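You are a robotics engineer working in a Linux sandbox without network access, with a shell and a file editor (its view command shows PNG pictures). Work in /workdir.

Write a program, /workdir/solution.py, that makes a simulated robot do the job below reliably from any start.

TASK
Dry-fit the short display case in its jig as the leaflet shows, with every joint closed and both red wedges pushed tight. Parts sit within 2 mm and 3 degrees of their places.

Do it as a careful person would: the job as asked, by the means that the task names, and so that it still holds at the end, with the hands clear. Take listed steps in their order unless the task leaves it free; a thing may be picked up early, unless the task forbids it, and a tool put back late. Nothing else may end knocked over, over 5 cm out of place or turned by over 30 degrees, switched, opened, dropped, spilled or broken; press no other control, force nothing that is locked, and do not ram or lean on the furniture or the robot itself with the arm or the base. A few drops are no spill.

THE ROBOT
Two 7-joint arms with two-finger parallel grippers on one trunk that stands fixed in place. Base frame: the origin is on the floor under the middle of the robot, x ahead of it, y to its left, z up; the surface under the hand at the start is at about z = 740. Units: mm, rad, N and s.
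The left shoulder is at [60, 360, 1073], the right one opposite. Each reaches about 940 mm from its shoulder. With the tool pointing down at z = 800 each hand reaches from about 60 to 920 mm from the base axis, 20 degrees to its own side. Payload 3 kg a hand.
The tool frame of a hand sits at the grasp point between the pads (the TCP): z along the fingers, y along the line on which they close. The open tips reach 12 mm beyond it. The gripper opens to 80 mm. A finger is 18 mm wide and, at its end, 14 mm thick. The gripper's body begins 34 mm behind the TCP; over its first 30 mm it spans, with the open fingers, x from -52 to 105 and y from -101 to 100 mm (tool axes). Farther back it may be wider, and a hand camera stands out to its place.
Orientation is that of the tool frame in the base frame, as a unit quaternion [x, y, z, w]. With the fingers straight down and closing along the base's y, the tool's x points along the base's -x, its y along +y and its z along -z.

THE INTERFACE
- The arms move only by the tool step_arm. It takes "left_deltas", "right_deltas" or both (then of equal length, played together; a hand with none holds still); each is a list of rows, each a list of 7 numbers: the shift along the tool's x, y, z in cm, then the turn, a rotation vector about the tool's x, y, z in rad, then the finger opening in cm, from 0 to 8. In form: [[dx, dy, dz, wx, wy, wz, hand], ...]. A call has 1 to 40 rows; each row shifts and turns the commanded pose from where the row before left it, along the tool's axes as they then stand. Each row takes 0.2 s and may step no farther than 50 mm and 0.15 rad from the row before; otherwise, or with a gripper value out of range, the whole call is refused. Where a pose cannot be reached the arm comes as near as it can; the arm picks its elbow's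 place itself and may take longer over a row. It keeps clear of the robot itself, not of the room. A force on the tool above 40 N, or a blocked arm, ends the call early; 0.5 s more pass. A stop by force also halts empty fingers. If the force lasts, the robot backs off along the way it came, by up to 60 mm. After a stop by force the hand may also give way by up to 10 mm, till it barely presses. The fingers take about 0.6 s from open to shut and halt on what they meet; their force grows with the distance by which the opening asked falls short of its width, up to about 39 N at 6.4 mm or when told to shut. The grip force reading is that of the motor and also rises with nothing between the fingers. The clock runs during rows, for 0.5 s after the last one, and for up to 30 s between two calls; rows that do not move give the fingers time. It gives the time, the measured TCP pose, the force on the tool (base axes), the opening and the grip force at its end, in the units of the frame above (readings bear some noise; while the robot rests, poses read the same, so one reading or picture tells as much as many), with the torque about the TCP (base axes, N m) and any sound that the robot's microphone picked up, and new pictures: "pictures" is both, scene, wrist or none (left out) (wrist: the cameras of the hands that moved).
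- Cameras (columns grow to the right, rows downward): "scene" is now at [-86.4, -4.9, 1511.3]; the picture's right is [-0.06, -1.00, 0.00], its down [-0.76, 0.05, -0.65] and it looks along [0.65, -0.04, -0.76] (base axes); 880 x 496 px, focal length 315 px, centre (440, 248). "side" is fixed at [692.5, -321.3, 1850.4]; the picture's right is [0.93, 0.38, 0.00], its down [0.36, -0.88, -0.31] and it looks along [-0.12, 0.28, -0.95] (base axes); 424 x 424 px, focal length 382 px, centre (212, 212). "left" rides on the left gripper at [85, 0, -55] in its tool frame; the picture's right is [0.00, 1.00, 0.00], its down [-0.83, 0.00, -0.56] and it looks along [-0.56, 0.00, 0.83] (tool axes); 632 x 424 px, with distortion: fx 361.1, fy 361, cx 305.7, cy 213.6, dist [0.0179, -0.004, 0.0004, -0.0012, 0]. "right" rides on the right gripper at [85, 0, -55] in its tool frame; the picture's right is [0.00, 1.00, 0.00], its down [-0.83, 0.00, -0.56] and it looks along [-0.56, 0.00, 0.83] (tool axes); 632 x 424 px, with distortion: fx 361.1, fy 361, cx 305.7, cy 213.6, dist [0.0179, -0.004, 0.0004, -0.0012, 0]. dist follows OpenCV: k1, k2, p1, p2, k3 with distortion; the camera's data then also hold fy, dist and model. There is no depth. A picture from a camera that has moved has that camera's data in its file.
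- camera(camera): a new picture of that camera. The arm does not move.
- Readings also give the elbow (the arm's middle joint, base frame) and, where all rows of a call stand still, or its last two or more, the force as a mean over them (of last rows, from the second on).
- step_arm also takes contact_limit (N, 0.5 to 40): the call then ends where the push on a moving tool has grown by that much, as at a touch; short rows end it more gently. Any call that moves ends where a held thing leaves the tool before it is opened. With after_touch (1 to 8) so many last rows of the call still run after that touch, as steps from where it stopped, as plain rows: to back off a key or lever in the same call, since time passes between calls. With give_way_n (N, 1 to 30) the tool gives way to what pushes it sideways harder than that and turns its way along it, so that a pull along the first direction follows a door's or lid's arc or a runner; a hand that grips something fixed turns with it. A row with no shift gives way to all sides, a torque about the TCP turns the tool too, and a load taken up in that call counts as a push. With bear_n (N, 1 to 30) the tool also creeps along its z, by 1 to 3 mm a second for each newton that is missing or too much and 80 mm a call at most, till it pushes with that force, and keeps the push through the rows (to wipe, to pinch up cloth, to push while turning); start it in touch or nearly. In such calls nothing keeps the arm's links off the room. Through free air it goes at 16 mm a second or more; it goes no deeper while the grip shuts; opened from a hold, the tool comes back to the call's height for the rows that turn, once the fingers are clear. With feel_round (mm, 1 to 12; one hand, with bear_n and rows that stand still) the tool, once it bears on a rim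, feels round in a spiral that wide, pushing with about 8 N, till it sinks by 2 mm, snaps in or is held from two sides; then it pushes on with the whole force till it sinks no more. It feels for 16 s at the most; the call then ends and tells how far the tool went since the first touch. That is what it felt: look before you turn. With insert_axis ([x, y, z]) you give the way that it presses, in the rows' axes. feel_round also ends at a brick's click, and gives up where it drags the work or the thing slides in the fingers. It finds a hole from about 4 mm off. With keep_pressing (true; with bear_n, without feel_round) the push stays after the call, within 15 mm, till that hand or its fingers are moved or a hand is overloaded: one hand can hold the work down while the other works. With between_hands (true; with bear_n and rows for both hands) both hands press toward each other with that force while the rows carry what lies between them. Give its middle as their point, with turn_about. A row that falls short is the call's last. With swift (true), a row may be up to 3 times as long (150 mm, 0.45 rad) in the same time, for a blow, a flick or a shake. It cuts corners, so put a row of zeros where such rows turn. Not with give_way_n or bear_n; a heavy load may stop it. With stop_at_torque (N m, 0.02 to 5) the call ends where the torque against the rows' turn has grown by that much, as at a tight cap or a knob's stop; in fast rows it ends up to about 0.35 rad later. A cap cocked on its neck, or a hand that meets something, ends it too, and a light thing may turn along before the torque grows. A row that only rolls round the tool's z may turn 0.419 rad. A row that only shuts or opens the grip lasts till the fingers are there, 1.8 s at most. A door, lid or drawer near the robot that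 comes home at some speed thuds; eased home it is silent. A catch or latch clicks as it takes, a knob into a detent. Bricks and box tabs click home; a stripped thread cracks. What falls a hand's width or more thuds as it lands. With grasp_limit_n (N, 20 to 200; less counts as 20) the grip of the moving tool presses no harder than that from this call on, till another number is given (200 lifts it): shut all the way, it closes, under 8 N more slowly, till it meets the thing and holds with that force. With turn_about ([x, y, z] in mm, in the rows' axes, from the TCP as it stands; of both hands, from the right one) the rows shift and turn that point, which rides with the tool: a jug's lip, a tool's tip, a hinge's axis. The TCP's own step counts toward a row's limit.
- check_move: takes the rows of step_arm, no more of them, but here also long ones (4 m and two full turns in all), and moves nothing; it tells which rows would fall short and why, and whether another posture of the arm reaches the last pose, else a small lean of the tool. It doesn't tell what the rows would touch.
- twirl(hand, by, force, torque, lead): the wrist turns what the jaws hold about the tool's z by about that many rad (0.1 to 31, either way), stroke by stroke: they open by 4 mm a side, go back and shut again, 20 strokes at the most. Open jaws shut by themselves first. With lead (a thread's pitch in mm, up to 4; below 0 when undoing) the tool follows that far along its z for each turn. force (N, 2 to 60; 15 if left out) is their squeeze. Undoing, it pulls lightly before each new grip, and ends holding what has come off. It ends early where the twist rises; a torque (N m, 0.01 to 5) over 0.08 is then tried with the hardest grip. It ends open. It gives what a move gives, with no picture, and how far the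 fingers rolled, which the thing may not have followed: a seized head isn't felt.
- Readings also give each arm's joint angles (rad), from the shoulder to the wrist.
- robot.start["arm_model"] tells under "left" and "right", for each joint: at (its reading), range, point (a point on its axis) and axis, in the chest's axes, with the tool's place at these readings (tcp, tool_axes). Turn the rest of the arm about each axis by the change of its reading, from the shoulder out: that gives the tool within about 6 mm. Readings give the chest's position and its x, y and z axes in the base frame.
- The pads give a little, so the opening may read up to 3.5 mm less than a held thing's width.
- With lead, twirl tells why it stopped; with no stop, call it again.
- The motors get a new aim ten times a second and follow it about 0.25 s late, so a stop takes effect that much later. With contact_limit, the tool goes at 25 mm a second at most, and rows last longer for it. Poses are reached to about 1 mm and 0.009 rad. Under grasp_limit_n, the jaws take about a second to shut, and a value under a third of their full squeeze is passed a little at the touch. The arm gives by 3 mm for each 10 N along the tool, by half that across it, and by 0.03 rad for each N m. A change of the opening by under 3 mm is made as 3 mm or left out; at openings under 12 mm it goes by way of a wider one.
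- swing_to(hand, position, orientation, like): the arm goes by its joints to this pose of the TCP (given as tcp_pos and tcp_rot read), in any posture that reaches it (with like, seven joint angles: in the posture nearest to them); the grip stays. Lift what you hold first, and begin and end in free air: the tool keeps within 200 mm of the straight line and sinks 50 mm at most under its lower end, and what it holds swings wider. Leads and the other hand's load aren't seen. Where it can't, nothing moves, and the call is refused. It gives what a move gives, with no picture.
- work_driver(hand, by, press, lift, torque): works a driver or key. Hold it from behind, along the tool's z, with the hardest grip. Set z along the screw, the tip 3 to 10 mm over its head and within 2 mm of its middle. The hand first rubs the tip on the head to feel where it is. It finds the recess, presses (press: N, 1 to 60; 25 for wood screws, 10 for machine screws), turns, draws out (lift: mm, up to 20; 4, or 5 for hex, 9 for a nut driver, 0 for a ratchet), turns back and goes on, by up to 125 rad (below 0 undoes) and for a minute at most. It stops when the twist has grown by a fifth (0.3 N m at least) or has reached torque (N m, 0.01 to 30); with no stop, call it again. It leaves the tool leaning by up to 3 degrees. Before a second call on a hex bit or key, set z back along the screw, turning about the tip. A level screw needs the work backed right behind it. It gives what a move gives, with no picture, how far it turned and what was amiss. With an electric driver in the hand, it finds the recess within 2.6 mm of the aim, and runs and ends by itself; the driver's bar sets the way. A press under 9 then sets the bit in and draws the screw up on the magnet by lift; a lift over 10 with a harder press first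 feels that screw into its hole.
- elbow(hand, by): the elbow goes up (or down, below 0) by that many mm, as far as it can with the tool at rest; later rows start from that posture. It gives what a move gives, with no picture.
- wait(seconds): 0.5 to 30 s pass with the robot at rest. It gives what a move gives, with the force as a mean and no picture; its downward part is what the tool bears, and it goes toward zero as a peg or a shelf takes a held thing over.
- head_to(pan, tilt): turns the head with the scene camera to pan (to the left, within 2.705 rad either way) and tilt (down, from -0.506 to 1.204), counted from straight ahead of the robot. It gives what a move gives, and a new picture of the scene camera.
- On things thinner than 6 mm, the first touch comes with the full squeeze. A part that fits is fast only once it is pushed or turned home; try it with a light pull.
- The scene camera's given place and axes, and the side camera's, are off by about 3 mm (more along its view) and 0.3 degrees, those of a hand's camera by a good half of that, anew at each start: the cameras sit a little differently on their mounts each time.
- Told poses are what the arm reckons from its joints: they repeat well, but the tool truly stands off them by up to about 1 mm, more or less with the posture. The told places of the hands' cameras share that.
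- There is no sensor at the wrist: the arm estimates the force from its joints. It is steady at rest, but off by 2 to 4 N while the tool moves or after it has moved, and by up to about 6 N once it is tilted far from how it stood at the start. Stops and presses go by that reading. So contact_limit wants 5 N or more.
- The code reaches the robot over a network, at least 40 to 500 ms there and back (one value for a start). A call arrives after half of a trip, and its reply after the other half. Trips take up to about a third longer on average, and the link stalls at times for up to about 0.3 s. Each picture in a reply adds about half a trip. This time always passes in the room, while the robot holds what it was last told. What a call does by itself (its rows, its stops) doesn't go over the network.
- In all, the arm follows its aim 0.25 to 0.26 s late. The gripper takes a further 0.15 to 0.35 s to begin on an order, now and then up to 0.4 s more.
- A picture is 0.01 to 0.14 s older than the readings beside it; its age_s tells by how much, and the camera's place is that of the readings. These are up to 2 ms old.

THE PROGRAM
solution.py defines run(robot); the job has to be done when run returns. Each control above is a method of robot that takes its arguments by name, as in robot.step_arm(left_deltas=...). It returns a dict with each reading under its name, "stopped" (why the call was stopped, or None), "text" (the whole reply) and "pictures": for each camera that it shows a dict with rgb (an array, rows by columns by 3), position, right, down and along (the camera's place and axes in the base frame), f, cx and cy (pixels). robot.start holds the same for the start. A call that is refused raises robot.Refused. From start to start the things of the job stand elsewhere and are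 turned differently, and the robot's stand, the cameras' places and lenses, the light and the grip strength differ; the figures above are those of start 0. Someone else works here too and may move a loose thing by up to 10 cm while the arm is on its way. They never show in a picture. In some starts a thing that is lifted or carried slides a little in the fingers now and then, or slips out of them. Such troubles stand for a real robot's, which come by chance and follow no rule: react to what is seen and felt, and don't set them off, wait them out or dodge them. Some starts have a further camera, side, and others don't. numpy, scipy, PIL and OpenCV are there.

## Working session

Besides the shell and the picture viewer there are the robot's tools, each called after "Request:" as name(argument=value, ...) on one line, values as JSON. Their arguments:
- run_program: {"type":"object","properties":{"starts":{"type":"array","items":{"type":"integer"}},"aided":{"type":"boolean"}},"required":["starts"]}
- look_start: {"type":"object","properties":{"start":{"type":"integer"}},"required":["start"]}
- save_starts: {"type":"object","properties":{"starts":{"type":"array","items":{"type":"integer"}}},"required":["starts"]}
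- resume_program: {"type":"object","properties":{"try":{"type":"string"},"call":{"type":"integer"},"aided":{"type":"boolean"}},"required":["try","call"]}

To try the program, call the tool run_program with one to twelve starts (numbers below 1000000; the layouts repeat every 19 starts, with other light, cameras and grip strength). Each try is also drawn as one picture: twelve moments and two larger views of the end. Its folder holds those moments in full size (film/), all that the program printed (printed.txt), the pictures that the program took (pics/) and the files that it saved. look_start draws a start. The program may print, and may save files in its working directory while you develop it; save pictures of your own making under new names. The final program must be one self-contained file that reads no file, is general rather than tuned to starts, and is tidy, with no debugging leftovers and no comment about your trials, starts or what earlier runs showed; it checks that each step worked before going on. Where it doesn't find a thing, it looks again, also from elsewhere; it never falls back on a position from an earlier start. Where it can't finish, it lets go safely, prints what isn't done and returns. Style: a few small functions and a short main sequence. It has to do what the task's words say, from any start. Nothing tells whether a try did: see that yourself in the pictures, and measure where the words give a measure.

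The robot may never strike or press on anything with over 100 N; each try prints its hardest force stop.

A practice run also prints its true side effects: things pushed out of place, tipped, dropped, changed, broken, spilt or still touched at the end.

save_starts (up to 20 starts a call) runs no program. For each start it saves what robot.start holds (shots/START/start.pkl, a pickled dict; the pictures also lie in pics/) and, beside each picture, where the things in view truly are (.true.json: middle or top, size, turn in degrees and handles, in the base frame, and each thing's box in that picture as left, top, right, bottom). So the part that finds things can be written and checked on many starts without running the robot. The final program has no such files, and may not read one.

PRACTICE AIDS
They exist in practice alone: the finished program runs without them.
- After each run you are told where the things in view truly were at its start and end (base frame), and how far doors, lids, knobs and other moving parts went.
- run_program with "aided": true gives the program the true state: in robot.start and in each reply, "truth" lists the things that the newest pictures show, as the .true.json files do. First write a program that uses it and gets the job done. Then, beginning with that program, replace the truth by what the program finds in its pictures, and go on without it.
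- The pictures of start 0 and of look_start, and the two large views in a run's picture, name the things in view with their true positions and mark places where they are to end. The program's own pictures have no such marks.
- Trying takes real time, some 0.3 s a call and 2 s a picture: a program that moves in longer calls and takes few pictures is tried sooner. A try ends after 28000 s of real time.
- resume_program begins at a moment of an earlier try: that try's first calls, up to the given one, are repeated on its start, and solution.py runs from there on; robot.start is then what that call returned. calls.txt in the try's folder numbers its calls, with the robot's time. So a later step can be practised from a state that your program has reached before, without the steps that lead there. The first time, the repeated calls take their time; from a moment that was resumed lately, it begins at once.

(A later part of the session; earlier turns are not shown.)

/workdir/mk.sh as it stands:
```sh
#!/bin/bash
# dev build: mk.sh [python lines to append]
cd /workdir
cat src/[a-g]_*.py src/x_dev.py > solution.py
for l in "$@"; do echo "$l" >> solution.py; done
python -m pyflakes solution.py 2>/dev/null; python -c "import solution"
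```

```bash
cd /workdir; cat src/f_bench.py
```

```text
# ---------------------------------------------------------------- the bench

CLEAR = TABLE + 76
CRUISE = 865.0
HELD, SLID = (0.6, 1, 0.5, 0.005, 0.003, 0.006), (4, 1, 4, 0.005, 0.06, 0.006)


class Bench:
    """The two hands and all that is known of the things on the table."""

    def __init__(self, robot):
        self.hands = [Hand(robot, "left"), Hand(robot, "right")]
        self.busy = list(self.hands)
        self.jig = self.leaflet = self.handled = None
        self.parts, self.racks, self.done = [], [], 0
        self.outlooks = cycle([(0, 0, 0), (30, -50, -40), (-30, 40, -40)])

    def bodies(self):
        return [self.jig, self.leaflet] + self.parts

    def obstacles(self):
        return self.bodies() + self.racks

    def loose(self, *kinds):
        return [part for part in self.parts if not part.fitted and part.kind in (kinds or GRIPS)]

    def fitted(self, *kinds):
        """The parts that are in the jig, in the order in which they came."""
        return [part for part in self.parts if part.fitted and part.kind in (kinds or GRIPS)]

    def at(self, *place, **turn):
        """A pose given in the jig's frame."""
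        return self.jig.pose @ pose(*place, **turn)

    def in_jig(self, part):
        return inv(self.jig.pose) @ part.pose

    def place(self, part):
        return self.in_jig(part)[:2, 3]

    def frame_to_come(self):
        return [Body("side", self.at(72, 0, 0, -QUARTER), True), Body("end", self.at(0, 152), True),
                Body("end", self.at(0, -152), True)]

    def area(self):
        """The outline of the bench top round the jig."""
        return apply(self.jig.pose, BENCH)

    def park(self, hand):
        hand.go(*self.way(hand, tool_pose(380, hand.side * 520, 1080)), step=48)
        if hand.wound():
            hand.unwind()

    def travel(self, hand, goal):
        """Bring the tool to a pose over the tops of the things, with the other hand out of the way."""
        for other in self.busy:
            if other is not hand:
                self.park(other)
        self.busy = [hand]
        if hand.wound() and not hand.load:
            self.park(hand)
        hand.go(*self.way(hand, goal))

    def way(self, hand, goal):
        """Poses that lead up, back from the leaflet, across and down again."""
        start, level, swing = inv(hand.drift) @ hand.aim, CRUISE, 150
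        for part in self.parts:
            if part.hand is hand:
                corners = apply(part.pose, part.shape.solids)
                level = CLEAR + max(TIP, *[-(corners @ at[2, :3]).min() for at in (start, goal)])
                swing = max(swing, norm(corners, axis=-1).max() + 10)
        high = [hand.drawn_in(raised(at, max(level - at[2, 3], 0))) for at in (start, goal)]
        if self.leaflet is None or norm(to_twist(inv(start) @ goal) * [1, 1, 0, 300, 300, 300]) < 60:
            return [*high, goal]
        limit = self.leaflet.pose[0, 3] - swing
        back = [pose(min(limit + max(at[2, 3] - CRUISE, 0) / 2 - at[0, 3], 0)) @ at for at in high]
        return [high[0], *back, high[1], goal]

    def photograph(self, hand, poses):
        views = []
        hand.drift, hand.opening = np.eye(4), 80.0
        for at in poses:
            self.travel(hand, hand.drawn_in(at))
            views.append(hand.look())
        return views

    def scan(self):
        """Pictures of the whole table, each time from other places."""
        views, shift = [], pose(*next(self.outlooks))
        for hand, lanes in zip(self.hands, ((100, 350, 600), (20, -190, -420))):
            taken = self.photograph(hand, [shift @ tool_pose(480, y, 1060, 0, 0.35) for y in lanes[::-1]]
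                                    + [shift @ tool_pose(680, y, 1060, 0, 0.1) for y in lanes])
            hand.mount.grey = np.median(np.concatenate([view.image[view.free][::7] for view in taken]), 0)
            views += taken
        return views

    def circle(self, place):
        """Pictures of a place from all round."""
        centre = pose(*place, TABLE + 180)
        hand = min(self.hands, key=lambda hand: norm(hand.shoulder[:2] - place))
        ahead = hand.bearing(centre) - hand.side * np.pi / 4
        poses = [hand.drawn_in(centre @ pose(yaw=ahead + turn) @ tool_pose(back, 0, 0, 0, pitch)) for turn, back, pitch in
                 ((-2.4, -45, 0), (-1.2, -45, 0), (0, -45, 0), (0, 45, 0.5), (1.2, -45, 0), (2.4, -45, 0))]
        return self.photograph(hand, [at for at in poses if room(80, at, [self.leaflet]) > 9 and abs(hand.roll(at)) < 2.8])

    def find_jig(self, views):
        """Find the jig and the leaflet, and set the cameras right on the jig; gives the views taken for it."""
        found = find(views, "jig", [])
        if not found:
            raise Trouble("the jig was not found")
        self.jig, close = found[0], []
        self.leaflet = find_leaflet(views, self.jig)
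        for hand in self.hands[::-1]:
            close += self.photograph(hand, [self.jig.pose @ tool_pose(*place) for place in (
                (-10, 0, 210, -hand.side * QUARTER, 0.35), (-70, 0, 150, 0, 0), (-10, 0, 210, 0, 0.55))])
        calibrate(views + close, self.jig)
        return close

    def seek(self, views, kind):
        """Search for one more part of a kind, first where one was last handled; tells whether it is found."""
        areas = [(NEAR_RIGHT, FAR_LEFT - NEAR_RIGHT)]
        if self.handled and self.handled.kind == kind:
            areas.insert(0, (self.handled.pose[:2, 3] - 200, (400, 400)))
        for corner, span in areas:
            place = hunt(views, kind, self.bodies(), corner, span, 5)[0][:2, 3]
            log("  seek", kind, place)
            views += self.circle(place)
            part = find_fallen(views, kind, self.bodies(), place)
            if part:
                self.parts.append(part)
                return True
        return False

    def still_there(self, views, part, reach):
        """Whether a part is found again within this reach of where it was; it then takes the pose found."""
        trial = Body(part.kind, part.pose)
        others = [body for body in self.bodies() if body is not part]
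        score = track(clearest(views, part, 4), trial, others, LEVEL, (4, 4, 0, 0, 0, 0.05) if part.fitted else [0] * 6)
        moved = norm(trial.solids() - part.solids(), axis=-1).max()
        if score < 0.75 or moved > 2: log("  still there?", part.kind, part.fitted, show(part.pose), round(score, 2), round(moved, 1))
        if score > 0.6 and 3 < moved < reach:
            part.pose = trial.pose
        return score > 0.6 and moved < reach

    def complete(self, views):
        """Search for the parts that are missing."""
        for kind in GRIPS:
            while len(self.loose(kind) + self.fitted(kind)) < LOOKS[kind].count:
                if not self.seek(views, kind):
                    raise Trouble(f"a {kind} was not found")

    def survey(self):
        """Find all the loose parts, and make sure of the one that was fitted last."""
        views = self.scan()
        if self.jig is None:
            views += self.find_jig(views)
            for kind in GRIPS:
                self.parts += find(views, kind, self.bodies())
        else:
            self.parts = [part for part in self.parts if part.fitted or part is not self.handled]
            self.parts = [part for part in self.parts if part.fitted or self.still_there(views, part, 3)]
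        self.complete(views)
        for part in self.fitted()[-1:]:
            if not self.still_there(views + self.overlook(self.busy[0], [part]), part, 25):
                self.parts.remove(part)
                self.handled = part
                self.complete(views)
        self.racks = self.racks or [rack_under(self.loose(kind)) for kind in REVERSIBLE]
        self.handled, self.done = None, min(self.done, len(self.fitted()))

    def anchor(self, hand, parts=()):
        """Look at the jig to take out the arm's drift and to measure these parts in it; gives the view."""
        view = hand.look()
        self.measure([view], parts)
        hand.drift = view.told @ inv(view.pose)
        log("anchor", tw(inv(view.told) @ view.pose))
        return view

    def measure(self, views, parts):
        slack = {**{part: SEATED for part in parts}, **{view: spread(0.5, 0.5, 0.0008, 0.0008) for view in views}}
        fit(views, [self.jig] + self.fitted(), self.bodies(), slack, (7, 5, 4, 3, 2, 2))
        for part in parts:
            score = track(views, part, self.bodies(), SEATED, (4, 2, 2 * (part.kind == "divider"), 0, 0, 0.04))
            log("  measured", part.kind, show(self.in_jig(part)), round(score, 2))
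            if score < 0.45:
                raise Trouble(f"a {part.kind} is not where it was put")

    def overlook(self, hand, parts):
        """Two pictures of these parts in the jig."""
        y = np.mean([self.place(part)[1] for part in parts]).clip(-100, 100)
        return self.photograph(hand, [self.jig.pose @ tool_pose(10, y + shift, 200, 0, 0.45) for shift in (-55, 55)])

    def inspect(self, parts):
        """Measure where these fitted parts are now."""
        self.measure(self.overlook(self.busy[0], parts), parts)


# ---------------------------------------------------------------- handling parts

def upended(slack, way):
    """A spread that is meant for an upright part, for one that is held in this way."""
    return np.array(slack)[[0, 2, 1, 3, 5, 4] if way.face % 2 else slice(None)]


def sight(bench, grasp):
    """Look at a loose part from above its grasp; gives the tool's pose for that grasp."""
    part, was = grasp.part, grasp.part.pose
    views = bench.photograph(grasp.hand, [raised(was @ grasp.way.pick @ pose(20), 105)])
    score = track(views, part, bench.bodies(), upended(LEVEL, grasp.way), (4, 0, 0, 0, 0, 0))
    log("sight", describe(grasp), show(part.pose), round(score, 2), "moved", tw(inv(was) @ part.pose))
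    if score < 0.6:
        raise Trouble(f"the {part.kind} is no longer where it was")
    return part.pose @ grasp.way.pick


def take(hand, part, way, at, outward):
    """Come to a grasp from 60 mm outward of it and grip; gives the part's pose in the hand."""
    hand.go(pose(*60 * outward) @ at, step=10)
    if not hand.move(at, step=5, rest=1, contact_limit=8):
        raise Trouble(f"the fingers met something on their way to the {part.kind}")
    hand.grip(0)
    log("  gripped", hand.width, hand.force, tw(inv(at) @ hand.told))
    if not hand.holding(way.width):
        hand.grip(way.opening)
        raise Trouble(f"the {part.kind} was not between the fingers")
    hand.load = way.width
    return from_twist(to_twist(inv(hand.told) @ at) * [1, 0, 1, 0, 1, 0]) @ inv(way.hold)


def pick(bench, grasp):
    """Grip a part and lift it."""
    hand, part, way = grasp[:3]
    bench.handled = part
    at, outward = sight(bench, grasp), (part.pose @ sole(part.kind, way.face))[:3, 2]
    hand.opening = way.opening
    hand.go(hand.drawn_in(pose(*90 * outward) @ at), step=10)
    part.pose, part.hand, part.way = take(hand, part, way, at, outward), hand, way
    hand.go(raised(at, 25), step=8)


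def held_at(part):
    return part.hand.where() @ part.pose


def carry(bench, part, goal):
    """Bring a held part over a pose, and measure there how it sits in the hand."""
    lowest = apply(goal, part.shape.solids)[..., 2].min()
    bench.travel(part.hand, raised(goal, CLEAR - lowest) @ inv(part.pose))


def gauge(view, part):
    """Measure how a part sits in the hand; where it is not well found as it was, it may have slid."""
    was = part.pose
    score = best_fit([view], part, [pose(0, y) @ was for y in (0, -1.2, 1.2)], [], upended(HELD, part.way))
    log("  gauge", round(score, 2), tw(part.pose @ inv(was)), show(part.pose))
    if score < 0.88:
        kept = part.pose
        slides = [pose(x, 0, z, pitch=pitch) @ was for x, z, pitch in product((-4, 0, 4), (0, 4), (-0.1, 0, 0.1))]
        if best_fit([view], part, slides, [], upended(SLID, part.way)) < score + 0.12:
            part.pose = kept
        log("  slid?", round(support(matches([view], part, [part])), 2), tw(part.pose @ inv(was)))


def lead(part, *goals, **options):
    """Move a held part through these poses; gives how far it ends from the last, in the base's axes."""
    ok = part.hand.move(*[goal @ inv(part.pose) for goal in goals], rest=1, **options)
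    log("  lead", ok, (held_at(part) - goals[-1])[:3, 3], tw(inv(goals[-1]) @ held_at(part)).split(" ", 3)[3], part.hand.force)
    return (held_at(part) - goals[-1])[:3, 3]


def steer(part, goals, axes):
    return part.hand.steer([goal @ inv(part.pose) for goal in goals], axes)


def lower(part, at):
    """Lower a held part toward this pose till it touches; gives how much too high it then is."""
    lead(part, raised(at, 4), step=5, contact_limit=8)
    return lead(part, raised(at, -2.5), step=1.5, contact_limit=12)[2] - 2.5


def set_down(part, at):
    """Stand a held part at this pose, and correct its height in the hand by that touch."""
    high = lower(part, at)
    if abs(high) > 3:
        raise Trouble(f"the {part.kind} did not come down where it should")
    part.pose = inv(part.hand.where()) @ raised(held_at(part), -high)


def let_go(bench, part, fitted=True):
    hand = part.hand
    part.pose, part.hand, part.fitted = held_at(part), None, fitted
    bench.parts.append(bench.parts.pop(bench.parts.index(part)))
    hand.grip(round(part.way.width + 8))
    hand.go(raised(hand.where(), 35), step=10)


def put_aside(bench, part, at):
    log('put aside', part.kind, show(at))
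    carry(bench, part, at)
    gauge(part.hand.look(), part)
    lower(part, at)
    let_go(bench, part, False)


def stow(bench, part):
    """Stand a held part on the nearest free place of the table from which it is easily had again."""
    hand, way = part.hand, part.way
    others = [body for body in bench.obstacles() if body is not part]
    ways = [way for way in rescue_holds(part.kind, way.face) if half_taken(part.kind, way)] if way.face else holds(part.kind)
    clear = (at for at in spots(Body(part.kind, held_at(part)), way.face, others, bench.area())
             if strain(hand, at @ way.hold, 20) < 30 and gap(gripper(round(way.width + 8)), at @ way.hold, others) > 3)
    places = list(islice(clear, 150))
    if not places:
        raise Trouble(f"there is no room for the {part.kind}")
    easy = min(map(price, ways)) + 25
    put_aside(bench, part, next((at for at in places if plan(bench.hands, [Body(part.kind, at)], ways, None, others, easy)),
                                places[0]))


def hand_over(bench, part):
    """Pass a part to the other hand, which takes it a quarter turn nearer to upright; the hands meet in a V."""
    giver, way = part.hand, taking_way(part.kind, part.way)
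    taker = next(hand for hand in bench.hands if hand is not giver)
    given, taken = part.way.hold[:3, 2], way.hold[:3, 2]
    up, left = (vector / norm(vector) for vector in (-given - taken, giver.side * (taken - given)))
    at = pose(min(600, bench.leaflet.pose[0, 3] - 170), 0, 890)
    at[:3, :3] = np.cross(left, up), left, up
    bench.travel(giver, at @ pose(*-part.shape.middle) @ inv(part.pose))
    taker.drift, taker.opening, grasp = np.eye(4), 80.0, held_at(part) @ way.hold
    bench.busy = [giver, taker]
    taker.go(grasp @ pose(z=-170), grasp @ pose(15, z=-100))
    seen = Body(part.kind, None)
    sags = [giver.where() @ pose(pitch=pitch) @ part.pose for pitch in (0, -0.05, 0.05, -0.1, 0.1, -0.17, 0.17, -0.25, 0.25)]
    score = best_fit([taker.look()], seen, sags, [], spread(2, 2, 0.03, 0.03))
    log("  offered", round(score, 2), tw(inv(giver.where()) @ seen.pose @ inv(part.pose)))
    grasp, taker.opening = seen.pose @ way.hold if score > 0.5 else grasp, round(way.width + 22)
    taker.go(grasp @ pose(z=-90), step=10)
    held = take(taker, part, way, grasp, -grasp[:3, 2])
    giver.grip(round(part.way.width + 18))
    part.pose, part.hand, part.way = held, taker, way
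    giver.go(giver.where() @ pose(z=-60), giver.where() @ pose(z=-150), step=15)


def rescue(bench, part):
    """Take a stray part and stand it upright on the table; if need be, only lay it where there is more room."""
    ways = [way for face in range(4) if uprightness(part, face) > 0.55 for way in rescue_holds(part.kind, face)]
    righting = [way for way in ways if way.face == 0 or half_taken(part.kind, way)]
    grasp = (plan(bench.hands, [part], righting, None, bench.obstacles(), 100)
             or plan(bench.hands, [part], ways, None, bench.obstacles()))
    if grasp is None:
        bench.handled = part
        raise Trouble(f"the {part.kind} cannot be gripped")
    log("rescue", part.kind, "face", grasp.way.face, half_taken(part.kind, grasp.way))
    pick(bench, grasp)
    while part.way.face and half_taken(part.kind, part.way):
        hand_over(bench, part)
    stow(bench, part)


def first_side(bench, goal):
    """Of the two sides, the one to take first so that the other can still be had later."""
    def dearness(order):
        first, second = order
        later = [body for body in bench.obstacles() if body is not first and body.kind != "end"] + bench.frame_to_come()
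        return (price(plan(bench.hands, [first], holds("side"), goal, bench.obstacles()))
                + 1.5 * price(plan(bench.hands, [second], holds("side"), bench.at(-97, 0, 0, QUARTER), later)))

    return min(permutations(bench.loose("side")), key=dearness)[0]


def strays(bench):
    """The loose parts that have fallen over or lie on the jig or on other parts, the highest first."""
    def astray(part):
        others = [body for body in bench.bodies() if body is not part and body is not bench.leaflet]
        return uprightness(part) < 0.997 or (part.pose[2, 3] > TABLE + 3 and gap(part.shape, part.pose, others) < 2)

    return sorted(filter(astray, bench.loose()), key=lambda part: -apply(part.pose, part.shape.middle)[2])


def choose(bench, kind, goal):
    """A grasp that brings a loose part to this pose; None if something had to be moved first."""
    astray = strays(bench)
    parts = astray[:1] or bench.loose(kind)
    if kind == "side" and len(parts) == 2:
        parts = [first_side(bench, goal)]
    usable = len(astray) < 2 and parts[0].kind == kind and uprightness(parts[0]) > 0.9
    grasp = plan(bench.hands, parts, holds(kind), goal, bench.obstacles()) if usable else None
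    if price(grasp) < DEAR:
        return grasp
    move = None if astray else rearrangement(bench.hands, parts, goal, bench.obstacles() + bench.frame_to_come(), bench.area())
    if price(move) < price(grasp):
        log("relocate", describe(move), "to", show(move.goal))
        pick(bench, move)
        put_aside(bench, move.part, move.goal)
    elif astray or grasp is None:
        rescue(bench, parts[0])
    else:
        return grasp


def fetch(bench, kind, goal):
    """Pick up a loose part that can be brought to this pose, and hold it over that."""
    for _ in range(8):
        grasp = choose(bench, kind, goal)
        if grasp:
            pick(bench, grasp)
            carry(bench, grasp.part, goal)
            gauge(bench.anchor(grasp.hand), grasp.part)
            return grasp.part
    raise Trouble(f"no {kind} can be brought to its place")


def free_hands(bench):
    """Lift the hands, and stand what one of them still holds on the table."""
    for part in [part for part in bench.parts if part.hand and not part.hand.load]:
        part.pose, part.hand = held_at(part), None
    for hand in sorted(bench.busy, key=lambda hand: bool(hand.load)):
        if not hand.load:
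            hand.go(hand.drawn_in(raised(hand.where() @ pose(z=-30), max(CRUISE - hand.where()[2, 3], 0))), step=15)
    for part in [part for part in bench.parts if part.hand]:
        stow(bench, part)
```

```bash
cd /workdir; cat src/g_steps.py src/x_dev.py
```

```text
# ---------------------------------------------------------------- the leaflet's steps

SIDEWAYS, FREELY = np.array([0, 1, 0]), np.zeros(3)
FORWARD, LEFTWARD = 0, 1
WEDGE_BLOCKS = 110, -90
TRIES = 8

# For each kind and axis: the tool's pose as it meets the part, from the part's place, and the fingers' opening.
TOUCHES = {
    ("side", FORWARD): (tool_pose(-17.5, 0, 40), 0), ("side", LEFTWARD): (tool_pose(-4.6, -181.2, 28), 0),
    ("end", FORWARD): (tool_pose(-89.5, 0, 40), 0), ("end", LEFTWARD): (tool_pose(0, 32, 29), 80),
    ("board", FORWARD): (tool_pose(-78.6, -6, 20.6), 0), ("board", LEFTWARD): (tool_pose(0, -38, 20.6), 0),
    ("wedge", FORWARD): (tool_pose(-24.6, 0, 24, -0.137), 0), ("wedge", LEFTWARD): (tool_pose(2.5, -54, 22), 0),
}


def push(bench, part, axis, target, force):
    """Push a part in the jig along an axis, till it is at the target or resists with this force; tells which."""
    def tool(along):
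        return bench.at(*np.where(np.arange(2) == axis, along, place)) @ touch

    touch, opening = TOUCHES[part.kind, axis]
    place, flat = bench.place(part), [part] * (part.kind in ("board", "wedge"))
    hand = min(bench.hands, key=lambda hand: strain(hand, tool(target), 10) + 30 * (hand not in bench.busy))
    hand.opening = float(opening)
    bench.travel(hand, raised(tool(place[axis] - 3.5), 75))
    bench.anchor(hand, flat)
    place = bench.place(part)
    start = tool(place[axis] - 3.5)
    hand.go(raised(start, 55 - touch[2, 3] / 2))
    if not hand.move(start, step=5, rest=1, contact_limit=8):
        raise Trouble(f"the fingers met something beside the {part.kind}")
    slowly = target - 4 - force / 1.2
    free = slowly < place[axis] or hand.move(tool(slowly), step=3.5, contact_limit=8)
    free = hand.move(tool(target), step=1, rest=1, contact_limit=force) and free
    reached = (inv(bench.jig.pose) @ hand.where() @ inv(touch))[axis, 3]
    log("  push", part.kind, axis, free, round(place[axis], 2), "->", round(reached, 2), "of", round(target, 2), hand.force, hand.name)
    hand.go(tool(reached - 4), raised(tool(reached - 4), 75), step=12)
    if flat:
        part.pose = tool(max(reached, place[axis])) @ inv(tool(place[axis])) @ part.pose
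        bench.anchor(hand, flat)
    return not free or target - reached > force / 8


def close(bench, part, x, y):
    """Push a part of the frame on till it is no longer short of this place."""
    for _ in range(4):
        short = (x, y) - bench.place(part)
        if short.max() < 1.2:
            return
        push(bench, part, short.argmax(), (x, y)[short.argmax()] + 5, 18)
        bench.inspect(bench.fitted("side", "end"))
    raise Trouble(f"a joint of a {part.kind} does not close")


def lay_far_side(bench):
    start = bench.at(69.5, -3, 0, -QUARTER)
    part = fetch(bench, "side", start)
    set_down(part, start)
    steer(part, [bench.at(x, -0.7, -0.3, -QUARTER) for x in (71, 74)], SIDEWAYS)
    let_go(bench, part)


def seat_far_side(bench, side):
    bench.inspect([side])
    close(bench, side, 72.3, -3)


def slide_in(bench, part, x, ys, yaw, axes):
    """Slide a held part forward into its joints, which end at x; ys are the lines to try."""
    for y in ys:
        steer(part, [bench.at(x - back, y, -0.8, yaw) for back in (26, 22, 18)], axes)
        if lead(part, bench.at(x + 2.5, y, -0.8, yaw), step=1.2, contact_limit=24)[0] > -4:
            return
    lead(part, bench.at(x - 26, ys[0], 0, yaw), step=2, contact_limit=20)
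    raise Trouble(f"the {part.kind} does not go into its joint")


def lay_left_end(bench):
    start = bench.at(-27, 150.5, 0)
    part = fetch(bench, "end", start)
    set_down(part, start)
    slide_in(bench, part, 0.5, (153.3, 152.6, 153.8), 0, FREELY)
    let_go(bench, part)


def seat_left_end(bench, end):
    side = bench.fitted("side")[0]
    push(bench, side, LEFTWARD, 4, 12)
    bench.inspect([side, end])
    close(bench, end, 0.3, 152.3)
    close(bench, side, 72, 0.4)


def board_line(bench, number):
    return bench.place(bench.fitted("side")[0])[1] + 119.5 - 47.8 * number


def lay_board(bench):
    """The first board is laid a finger's room from the end, the others beside the one before."""
    number = len(bench.fitted("board"))
    y = board_line(bench, number)
    start = bench.at(-18, y - 1.5, 6) if number else bench.at(-13, y - 33, 6)
    part = fetch(bench, "board", start)
    start = start @ pose(-64 - inv(part.pose)[0, 3])
    set_down(part, start)
    if number:
        steer(part, [start @ pose(x, 1.5, -0.3) for x in (0.5, 1)], SIDEWAYS)
    let_go(bench, part)


def seat_board(bench, board):
    line = board_line(bench, len(bench.fitted("board")) - 1)
    for _ in range(5):
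        x, y = bench.place(board)
        if y < line - 1:
            push(bench, board, LEFTWARD, line + 0.8, 6)
        elif x < -0.3:
            push(bench, board, FORWARD, 3.5, 8)
        else:
            return
    raise Trouble("a board does not go into the groove")


def lay_right_end(bench):
    y = bench.place(bench.fitted("side")[0])[1] - 153.2
    start = bench.at(-27, y - 1, 0, np.pi)
    part = fetch(bench, "end", start)
    set_down(part, start)
    slide_in(bench, part, 0.5, y + np.array([0, 0.7, -0.7]), np.pi, SIDEWAYS)
    let_go(bench, part)


def seat_right_end(bench, end):
    bench.inspect(bench.fitted("end", "side"))
    close(bench, end, 0.3, -153)


def lay_near_side(bench):
    tips = [apply(bench.in_jig(end), np.array([[-72, 0, 0], [72, 0, 0]])) for end in bench.fitted("end")]
    y = np.mean([tip[tip[:, 0].argmin(), 1] for tip in tips])
    start = bench.at(-97, y, 0, QUARTER)
    part = fetch(bench, "side", start)
    set_down(part, start)
    slide_in(bench, part, -71.5, y + np.array([0, 0.7, -0.7]), QUARTER, SIDEWAYS)
    let_go(bench, part)


def seat_near_side(bench, side):
    end = bench.fitted("end")[1]
    push(bench, end, LEFTWARD, -143, 20)
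    bench.inspect(bench.fitted("end", "side"))
    close(bench, side, -72, 0)
    close(bench, end, -0.3, -151.3)


def wedge_line(bench):
    return bench.place(bench.fitted("side")[1])[0] - 28.9


def lay_wedge(bench):
    """The first wedge is laid between the blocks, a finger's room from the case; the second beyond the case's end."""
    start = bench.at(*((wedge_line(bench) - 1.5, -176) if bench.fitted("wedge") else (-136, 20)), 0, -QUARTER)
    part = fetch(bench, "wedge", start)
    set_down(part, start)
    let_go(bench, part)


def seat_wedge(bench, wedge):
    block = WEDGE_BLOCKS[bench.fitted("wedge").index(wedge)]
    if bench.place(wedge)[0] < wedge_line(bench) - 5:
        push(bench, wedge, FORWARD, wedge_line(bench) + 1, 6)
    if not push(bench, wedge, LEFTWARD, block + 16, 20) or bench.place(wedge)[1] < block + 3:
        raise Trouble("a wedge is not tight")
    wedge.tight = bench.place(wedge)[1]


def lay_divider(bench):
    """A divider is tilted so that one lower edge finds the housings, and is righted against their wall."""
    def tilted(angle, y, z):
        return rim @ pose(0, y, z, roll=-angle) @ pose(0, -2.87)

    slot = HOUSINGS[len(bench.fitted("divider"))]
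    far, near = [apply(side.pose, np.array([side.pose[1, 0] * -slot, -4.8, 52])) for side in bench.fitted("side")]
    rim = pose(*(far + near)[:2] / 2, bench.jig.pose[2, 3] + 52, np.arctan2(*(far - near)[1::-1]))
    part = fetch(bench, "divider", raised(rim, -40))
    for x, y in ((0, 0), (0.6, 0.5), (-0.6, -0.5)):
        part.hand.go(raised(tilted(0.2, y, 0), 10) @ pose(x) @ inv(part.pose), step=10)
        if lead(part, tilted(0.2, y, -3) @ pose(x), step=2, contact_limit=15)[2] < 2:
            lead(part, tilted(0.2, 3.6, -4.5), step=1.5, contact_limit=20)
            lead(part, tilted(0.1, 3.4, -6), tilted(0, 3, -8), step=1.5, contact_limit=20)
            if lead(part, raised(rim, -36), step=4, contact_limit=15)[2] < 4:
                lead(part, raised(rim, -43), step=1.5, contact_limit=15)
                return let_go(bench, part)
        lead(part, raised(held_at(part), 10 + (rim - held_at(part))[2, 3]), step=4)
    raise Trouble("a divider does not go into its housings")


def seat_divider(bench, divider):
    bench.inspect(bench.fitted("side", "wedge") + [divider])
    if bench.in_jig(divider)[2, 3] > 13.4:
        hand, top = bench.busy[0], bench.at(*bench.place(divider), 52 + TIP) @ DOWN
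        hand.opening = 0.0
        bench.travel(hand, raised(top, 30))
        hand.move(raised(top, -3), step=1.5, rest=1, contact_limit=15)
        bench.inspect([divider])
    if bench.in_jig(divider)[2, 3] > 13.4:
        raise Trouble("a divider is not down in its housings")
    for wedge in bench.fitted("wedge"):
        if bench.place(wedge)[1] < wedge.tight - 1.2 or not bench.loose():
            seat_wedge(bench, wedge)


Step = namedtuple("Step", "name lay seat")
STEPS = ([Step("the far side", lay_far_side, seat_far_side), Step("the left end", lay_left_end, seat_left_end)]
         + [Step("the boards", lay_board, seat_board)] * 6
         + [Step("the right end", lay_right_end, seat_right_end), Step("the near side", lay_near_side, seat_near_side)]
         + [Step("the wedges", lay_wedge, seat_wedge)] * 2 + [Step("the dividers", lay_divider, seat_divider)] * 7)


def advance(bench):
    """Fit the next part."""
    step = STEPS[bench.done]
    log("==", bench.done, step.name, "t =", max(hand.reply["t"] for hand in bench.hands))
    if len(bench.fitted()) == bench.done:
        step.lay(bench)
    step.seat(bench, bench.fitted()[-1])
    bench.done += 1


def verify(bench):
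    """Measure the finished case once more."""
    bench.inspect(bench.fitted("side", "end", "wedge", "divider"))
    for part, place in zip(bench.fitted("side") + bench.fitted("end"), ((72.5, 0.6), (-71.5, 0.6), (0.6, 152.5), (0.6, -151.4))):
        close(bench, part, *place)


def attempt(bench, action):
    """Carry out an action; after any trouble, free the hands, look at the table anew and try again."""
    for number in range(TRIES):
        try:
            if number:
                free_hands(bench)
                bench.survey()
            action(bench)
            return True
        except Trouble as trouble:
            log("TROUBLE", trouble, [(p.kind, show(held_at(p)), p.hand.width) for p in bench.parts if p.hand])
            print(f"{bench.done}: {trouble}.")
    return False


def withdraw(bench):
    """End with the hands empty and clear of the work."""
    with suppress(Trouble):
        free_hands(bench)
        for hand in bench.busy:
            bench.park(hand)


def run(robot):
    bench = Bench(robot)
    going = attempt(bench, Bench.survey)
    for _ in range(2 * len(STEPS)):
        going = going and (bench.done == len(STEPS) or attempt(bench, advance))
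    finished = bench.done == len(STEPS) and attempt(bench, verify)
    withdraw(bench)
    if not finished:
        log("GAVE UP")
        print("Not done:", ", ".join(dict.fromkeys(step.name for step in STEPS[bench.done:])) or "closing the joints")
    else: log("ALL DONE")

import os, pickle, time
np.set_printoptions(precision=2, suppress=True, linewidth=170)
def show(p): return f'({p[0,3]:.2f},{p[1,3]:.2f},{p[2,3]:.2f} yaw {np.degrees(yaw_of(p)):.2f} tilt {np.degrees(p[2,0]):.2f},{np.degrees(p[2,1]):.2f})'
def tw(m): return '[' + ' '.join(f'{v:.2f}' for v in to_twist(m) * [1, 1, 1, 57.3, 57.3, 57.3]) + ']'
CALLS = [0]
def log(*a):
    with open('log.txt', 'a') as f: print(f'c{CALLS[0]}', *a, file=f)

def describe(g):
    h = inv(sole(g.part.kind, g.way.face)) @ g.way.hold; r = to_twist(g.way.pick @ inv(g.way.hold))[3:] * 57.3 * (g.part.kind not in REVERSIBLE)
    return f'{g.part.kind} {g.hand.name} {g.cost:.0f} (f{g.way.face} x{h[0,3]:.0f} z{h[2,3]:.0f} p{np.degrees(np.arcsin(min(1, np.hypot(h[0,2], h[1,2])))):.0f} t{r[0]:.0f} o{g.way.opening} yaw {np.degrees(yaw_of(g.part.pose @ g.way.pick)):.0f})'

class Counting:
    def __init__(self, robot): self._r = robot; self.start = robot.start; self.Refused = robot.Refused
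    def __getattr__(self, name):
        def call(**k):
            CALLS[0] += 1
            return getattr(self._r, name)(**k)
        return call

LOOKS_TAKEN = []
_look = Hand.look
def look(self):
    view = _look(self)
    LOOKS_TAKEN.append(dict(call=CALLS[0], hand=self.name, place=self.told[:3, 3].copy(), opening=self.width, pose=view.pose.copy(),
                            bodies=[(b.kind, b.pose, b.fitted, b.hand and b.hand.name) for b in THE[0].bodies() if b], mount=(self.mount.told, self.mount.pose, self.mount.grey)))
    pickle.dump(LOOKS_TAKEN, open('looks.pkl', 'wb'))
    return view
Hand.look = look
THE = [None]

DROPS = {}
RANDOM = np.random.default_rng()
_carry = carry
def carry(bench, part, goal):
    if DROPS.get(part.kind, 0) >= RANDOM.uniform() and goal[2, 3] > TABLE + 10 and abs((inv(bench.jig.pose) @ goal)[0, 3]) < 140:
        DROPS[part.kind] *= DECAY
        hand, lowest = part.hand, apply(goal, part.shape.solids)[..., 2].min()
        legs = [hand.aim] + bench.way(hand, raised(goal, CLEAR - lowest) @ inv(part.pose))
        poses = [at for a, b in zip(legs, legs[1:]) for at in hand.path(a, b, 35)]
        poses += poses[-1:] * 4
        n = RANDOM.integers(len(poses))
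        rows = [hand.row(at) for at in poses[:n + 4]]
        for row in rows[n:]: row[6] = min(8, part.way.width / 10 + 0.5)
        rows += [[0] * 6 + [rows[-1][6]]] * 3
        for first in range(0, len(rows), 40):
            hand.read(hand.robot.step_arm(**{hand.name + "_deltas": rows[first:first + 40]}))
        hand.load = None
        raise Trouble('dropped on purpose')
    _carry(bench, part, goal)

DECAY = 0.0
_run = run
def run(robot):
    _run(Counting(robot))
_init = Bench.__init__
def init(self, robot):
    _init(self, robot); THE[0] = self
Bench.__init__ = init
```

```bash
cd /workdir; ./mk.sh; tail -3 solution.py; cp -r src tmp/src_024
```

```text
def init(self, robot):
    _init(self, robot); THE[0] = self
Bench.__init__ = init
```

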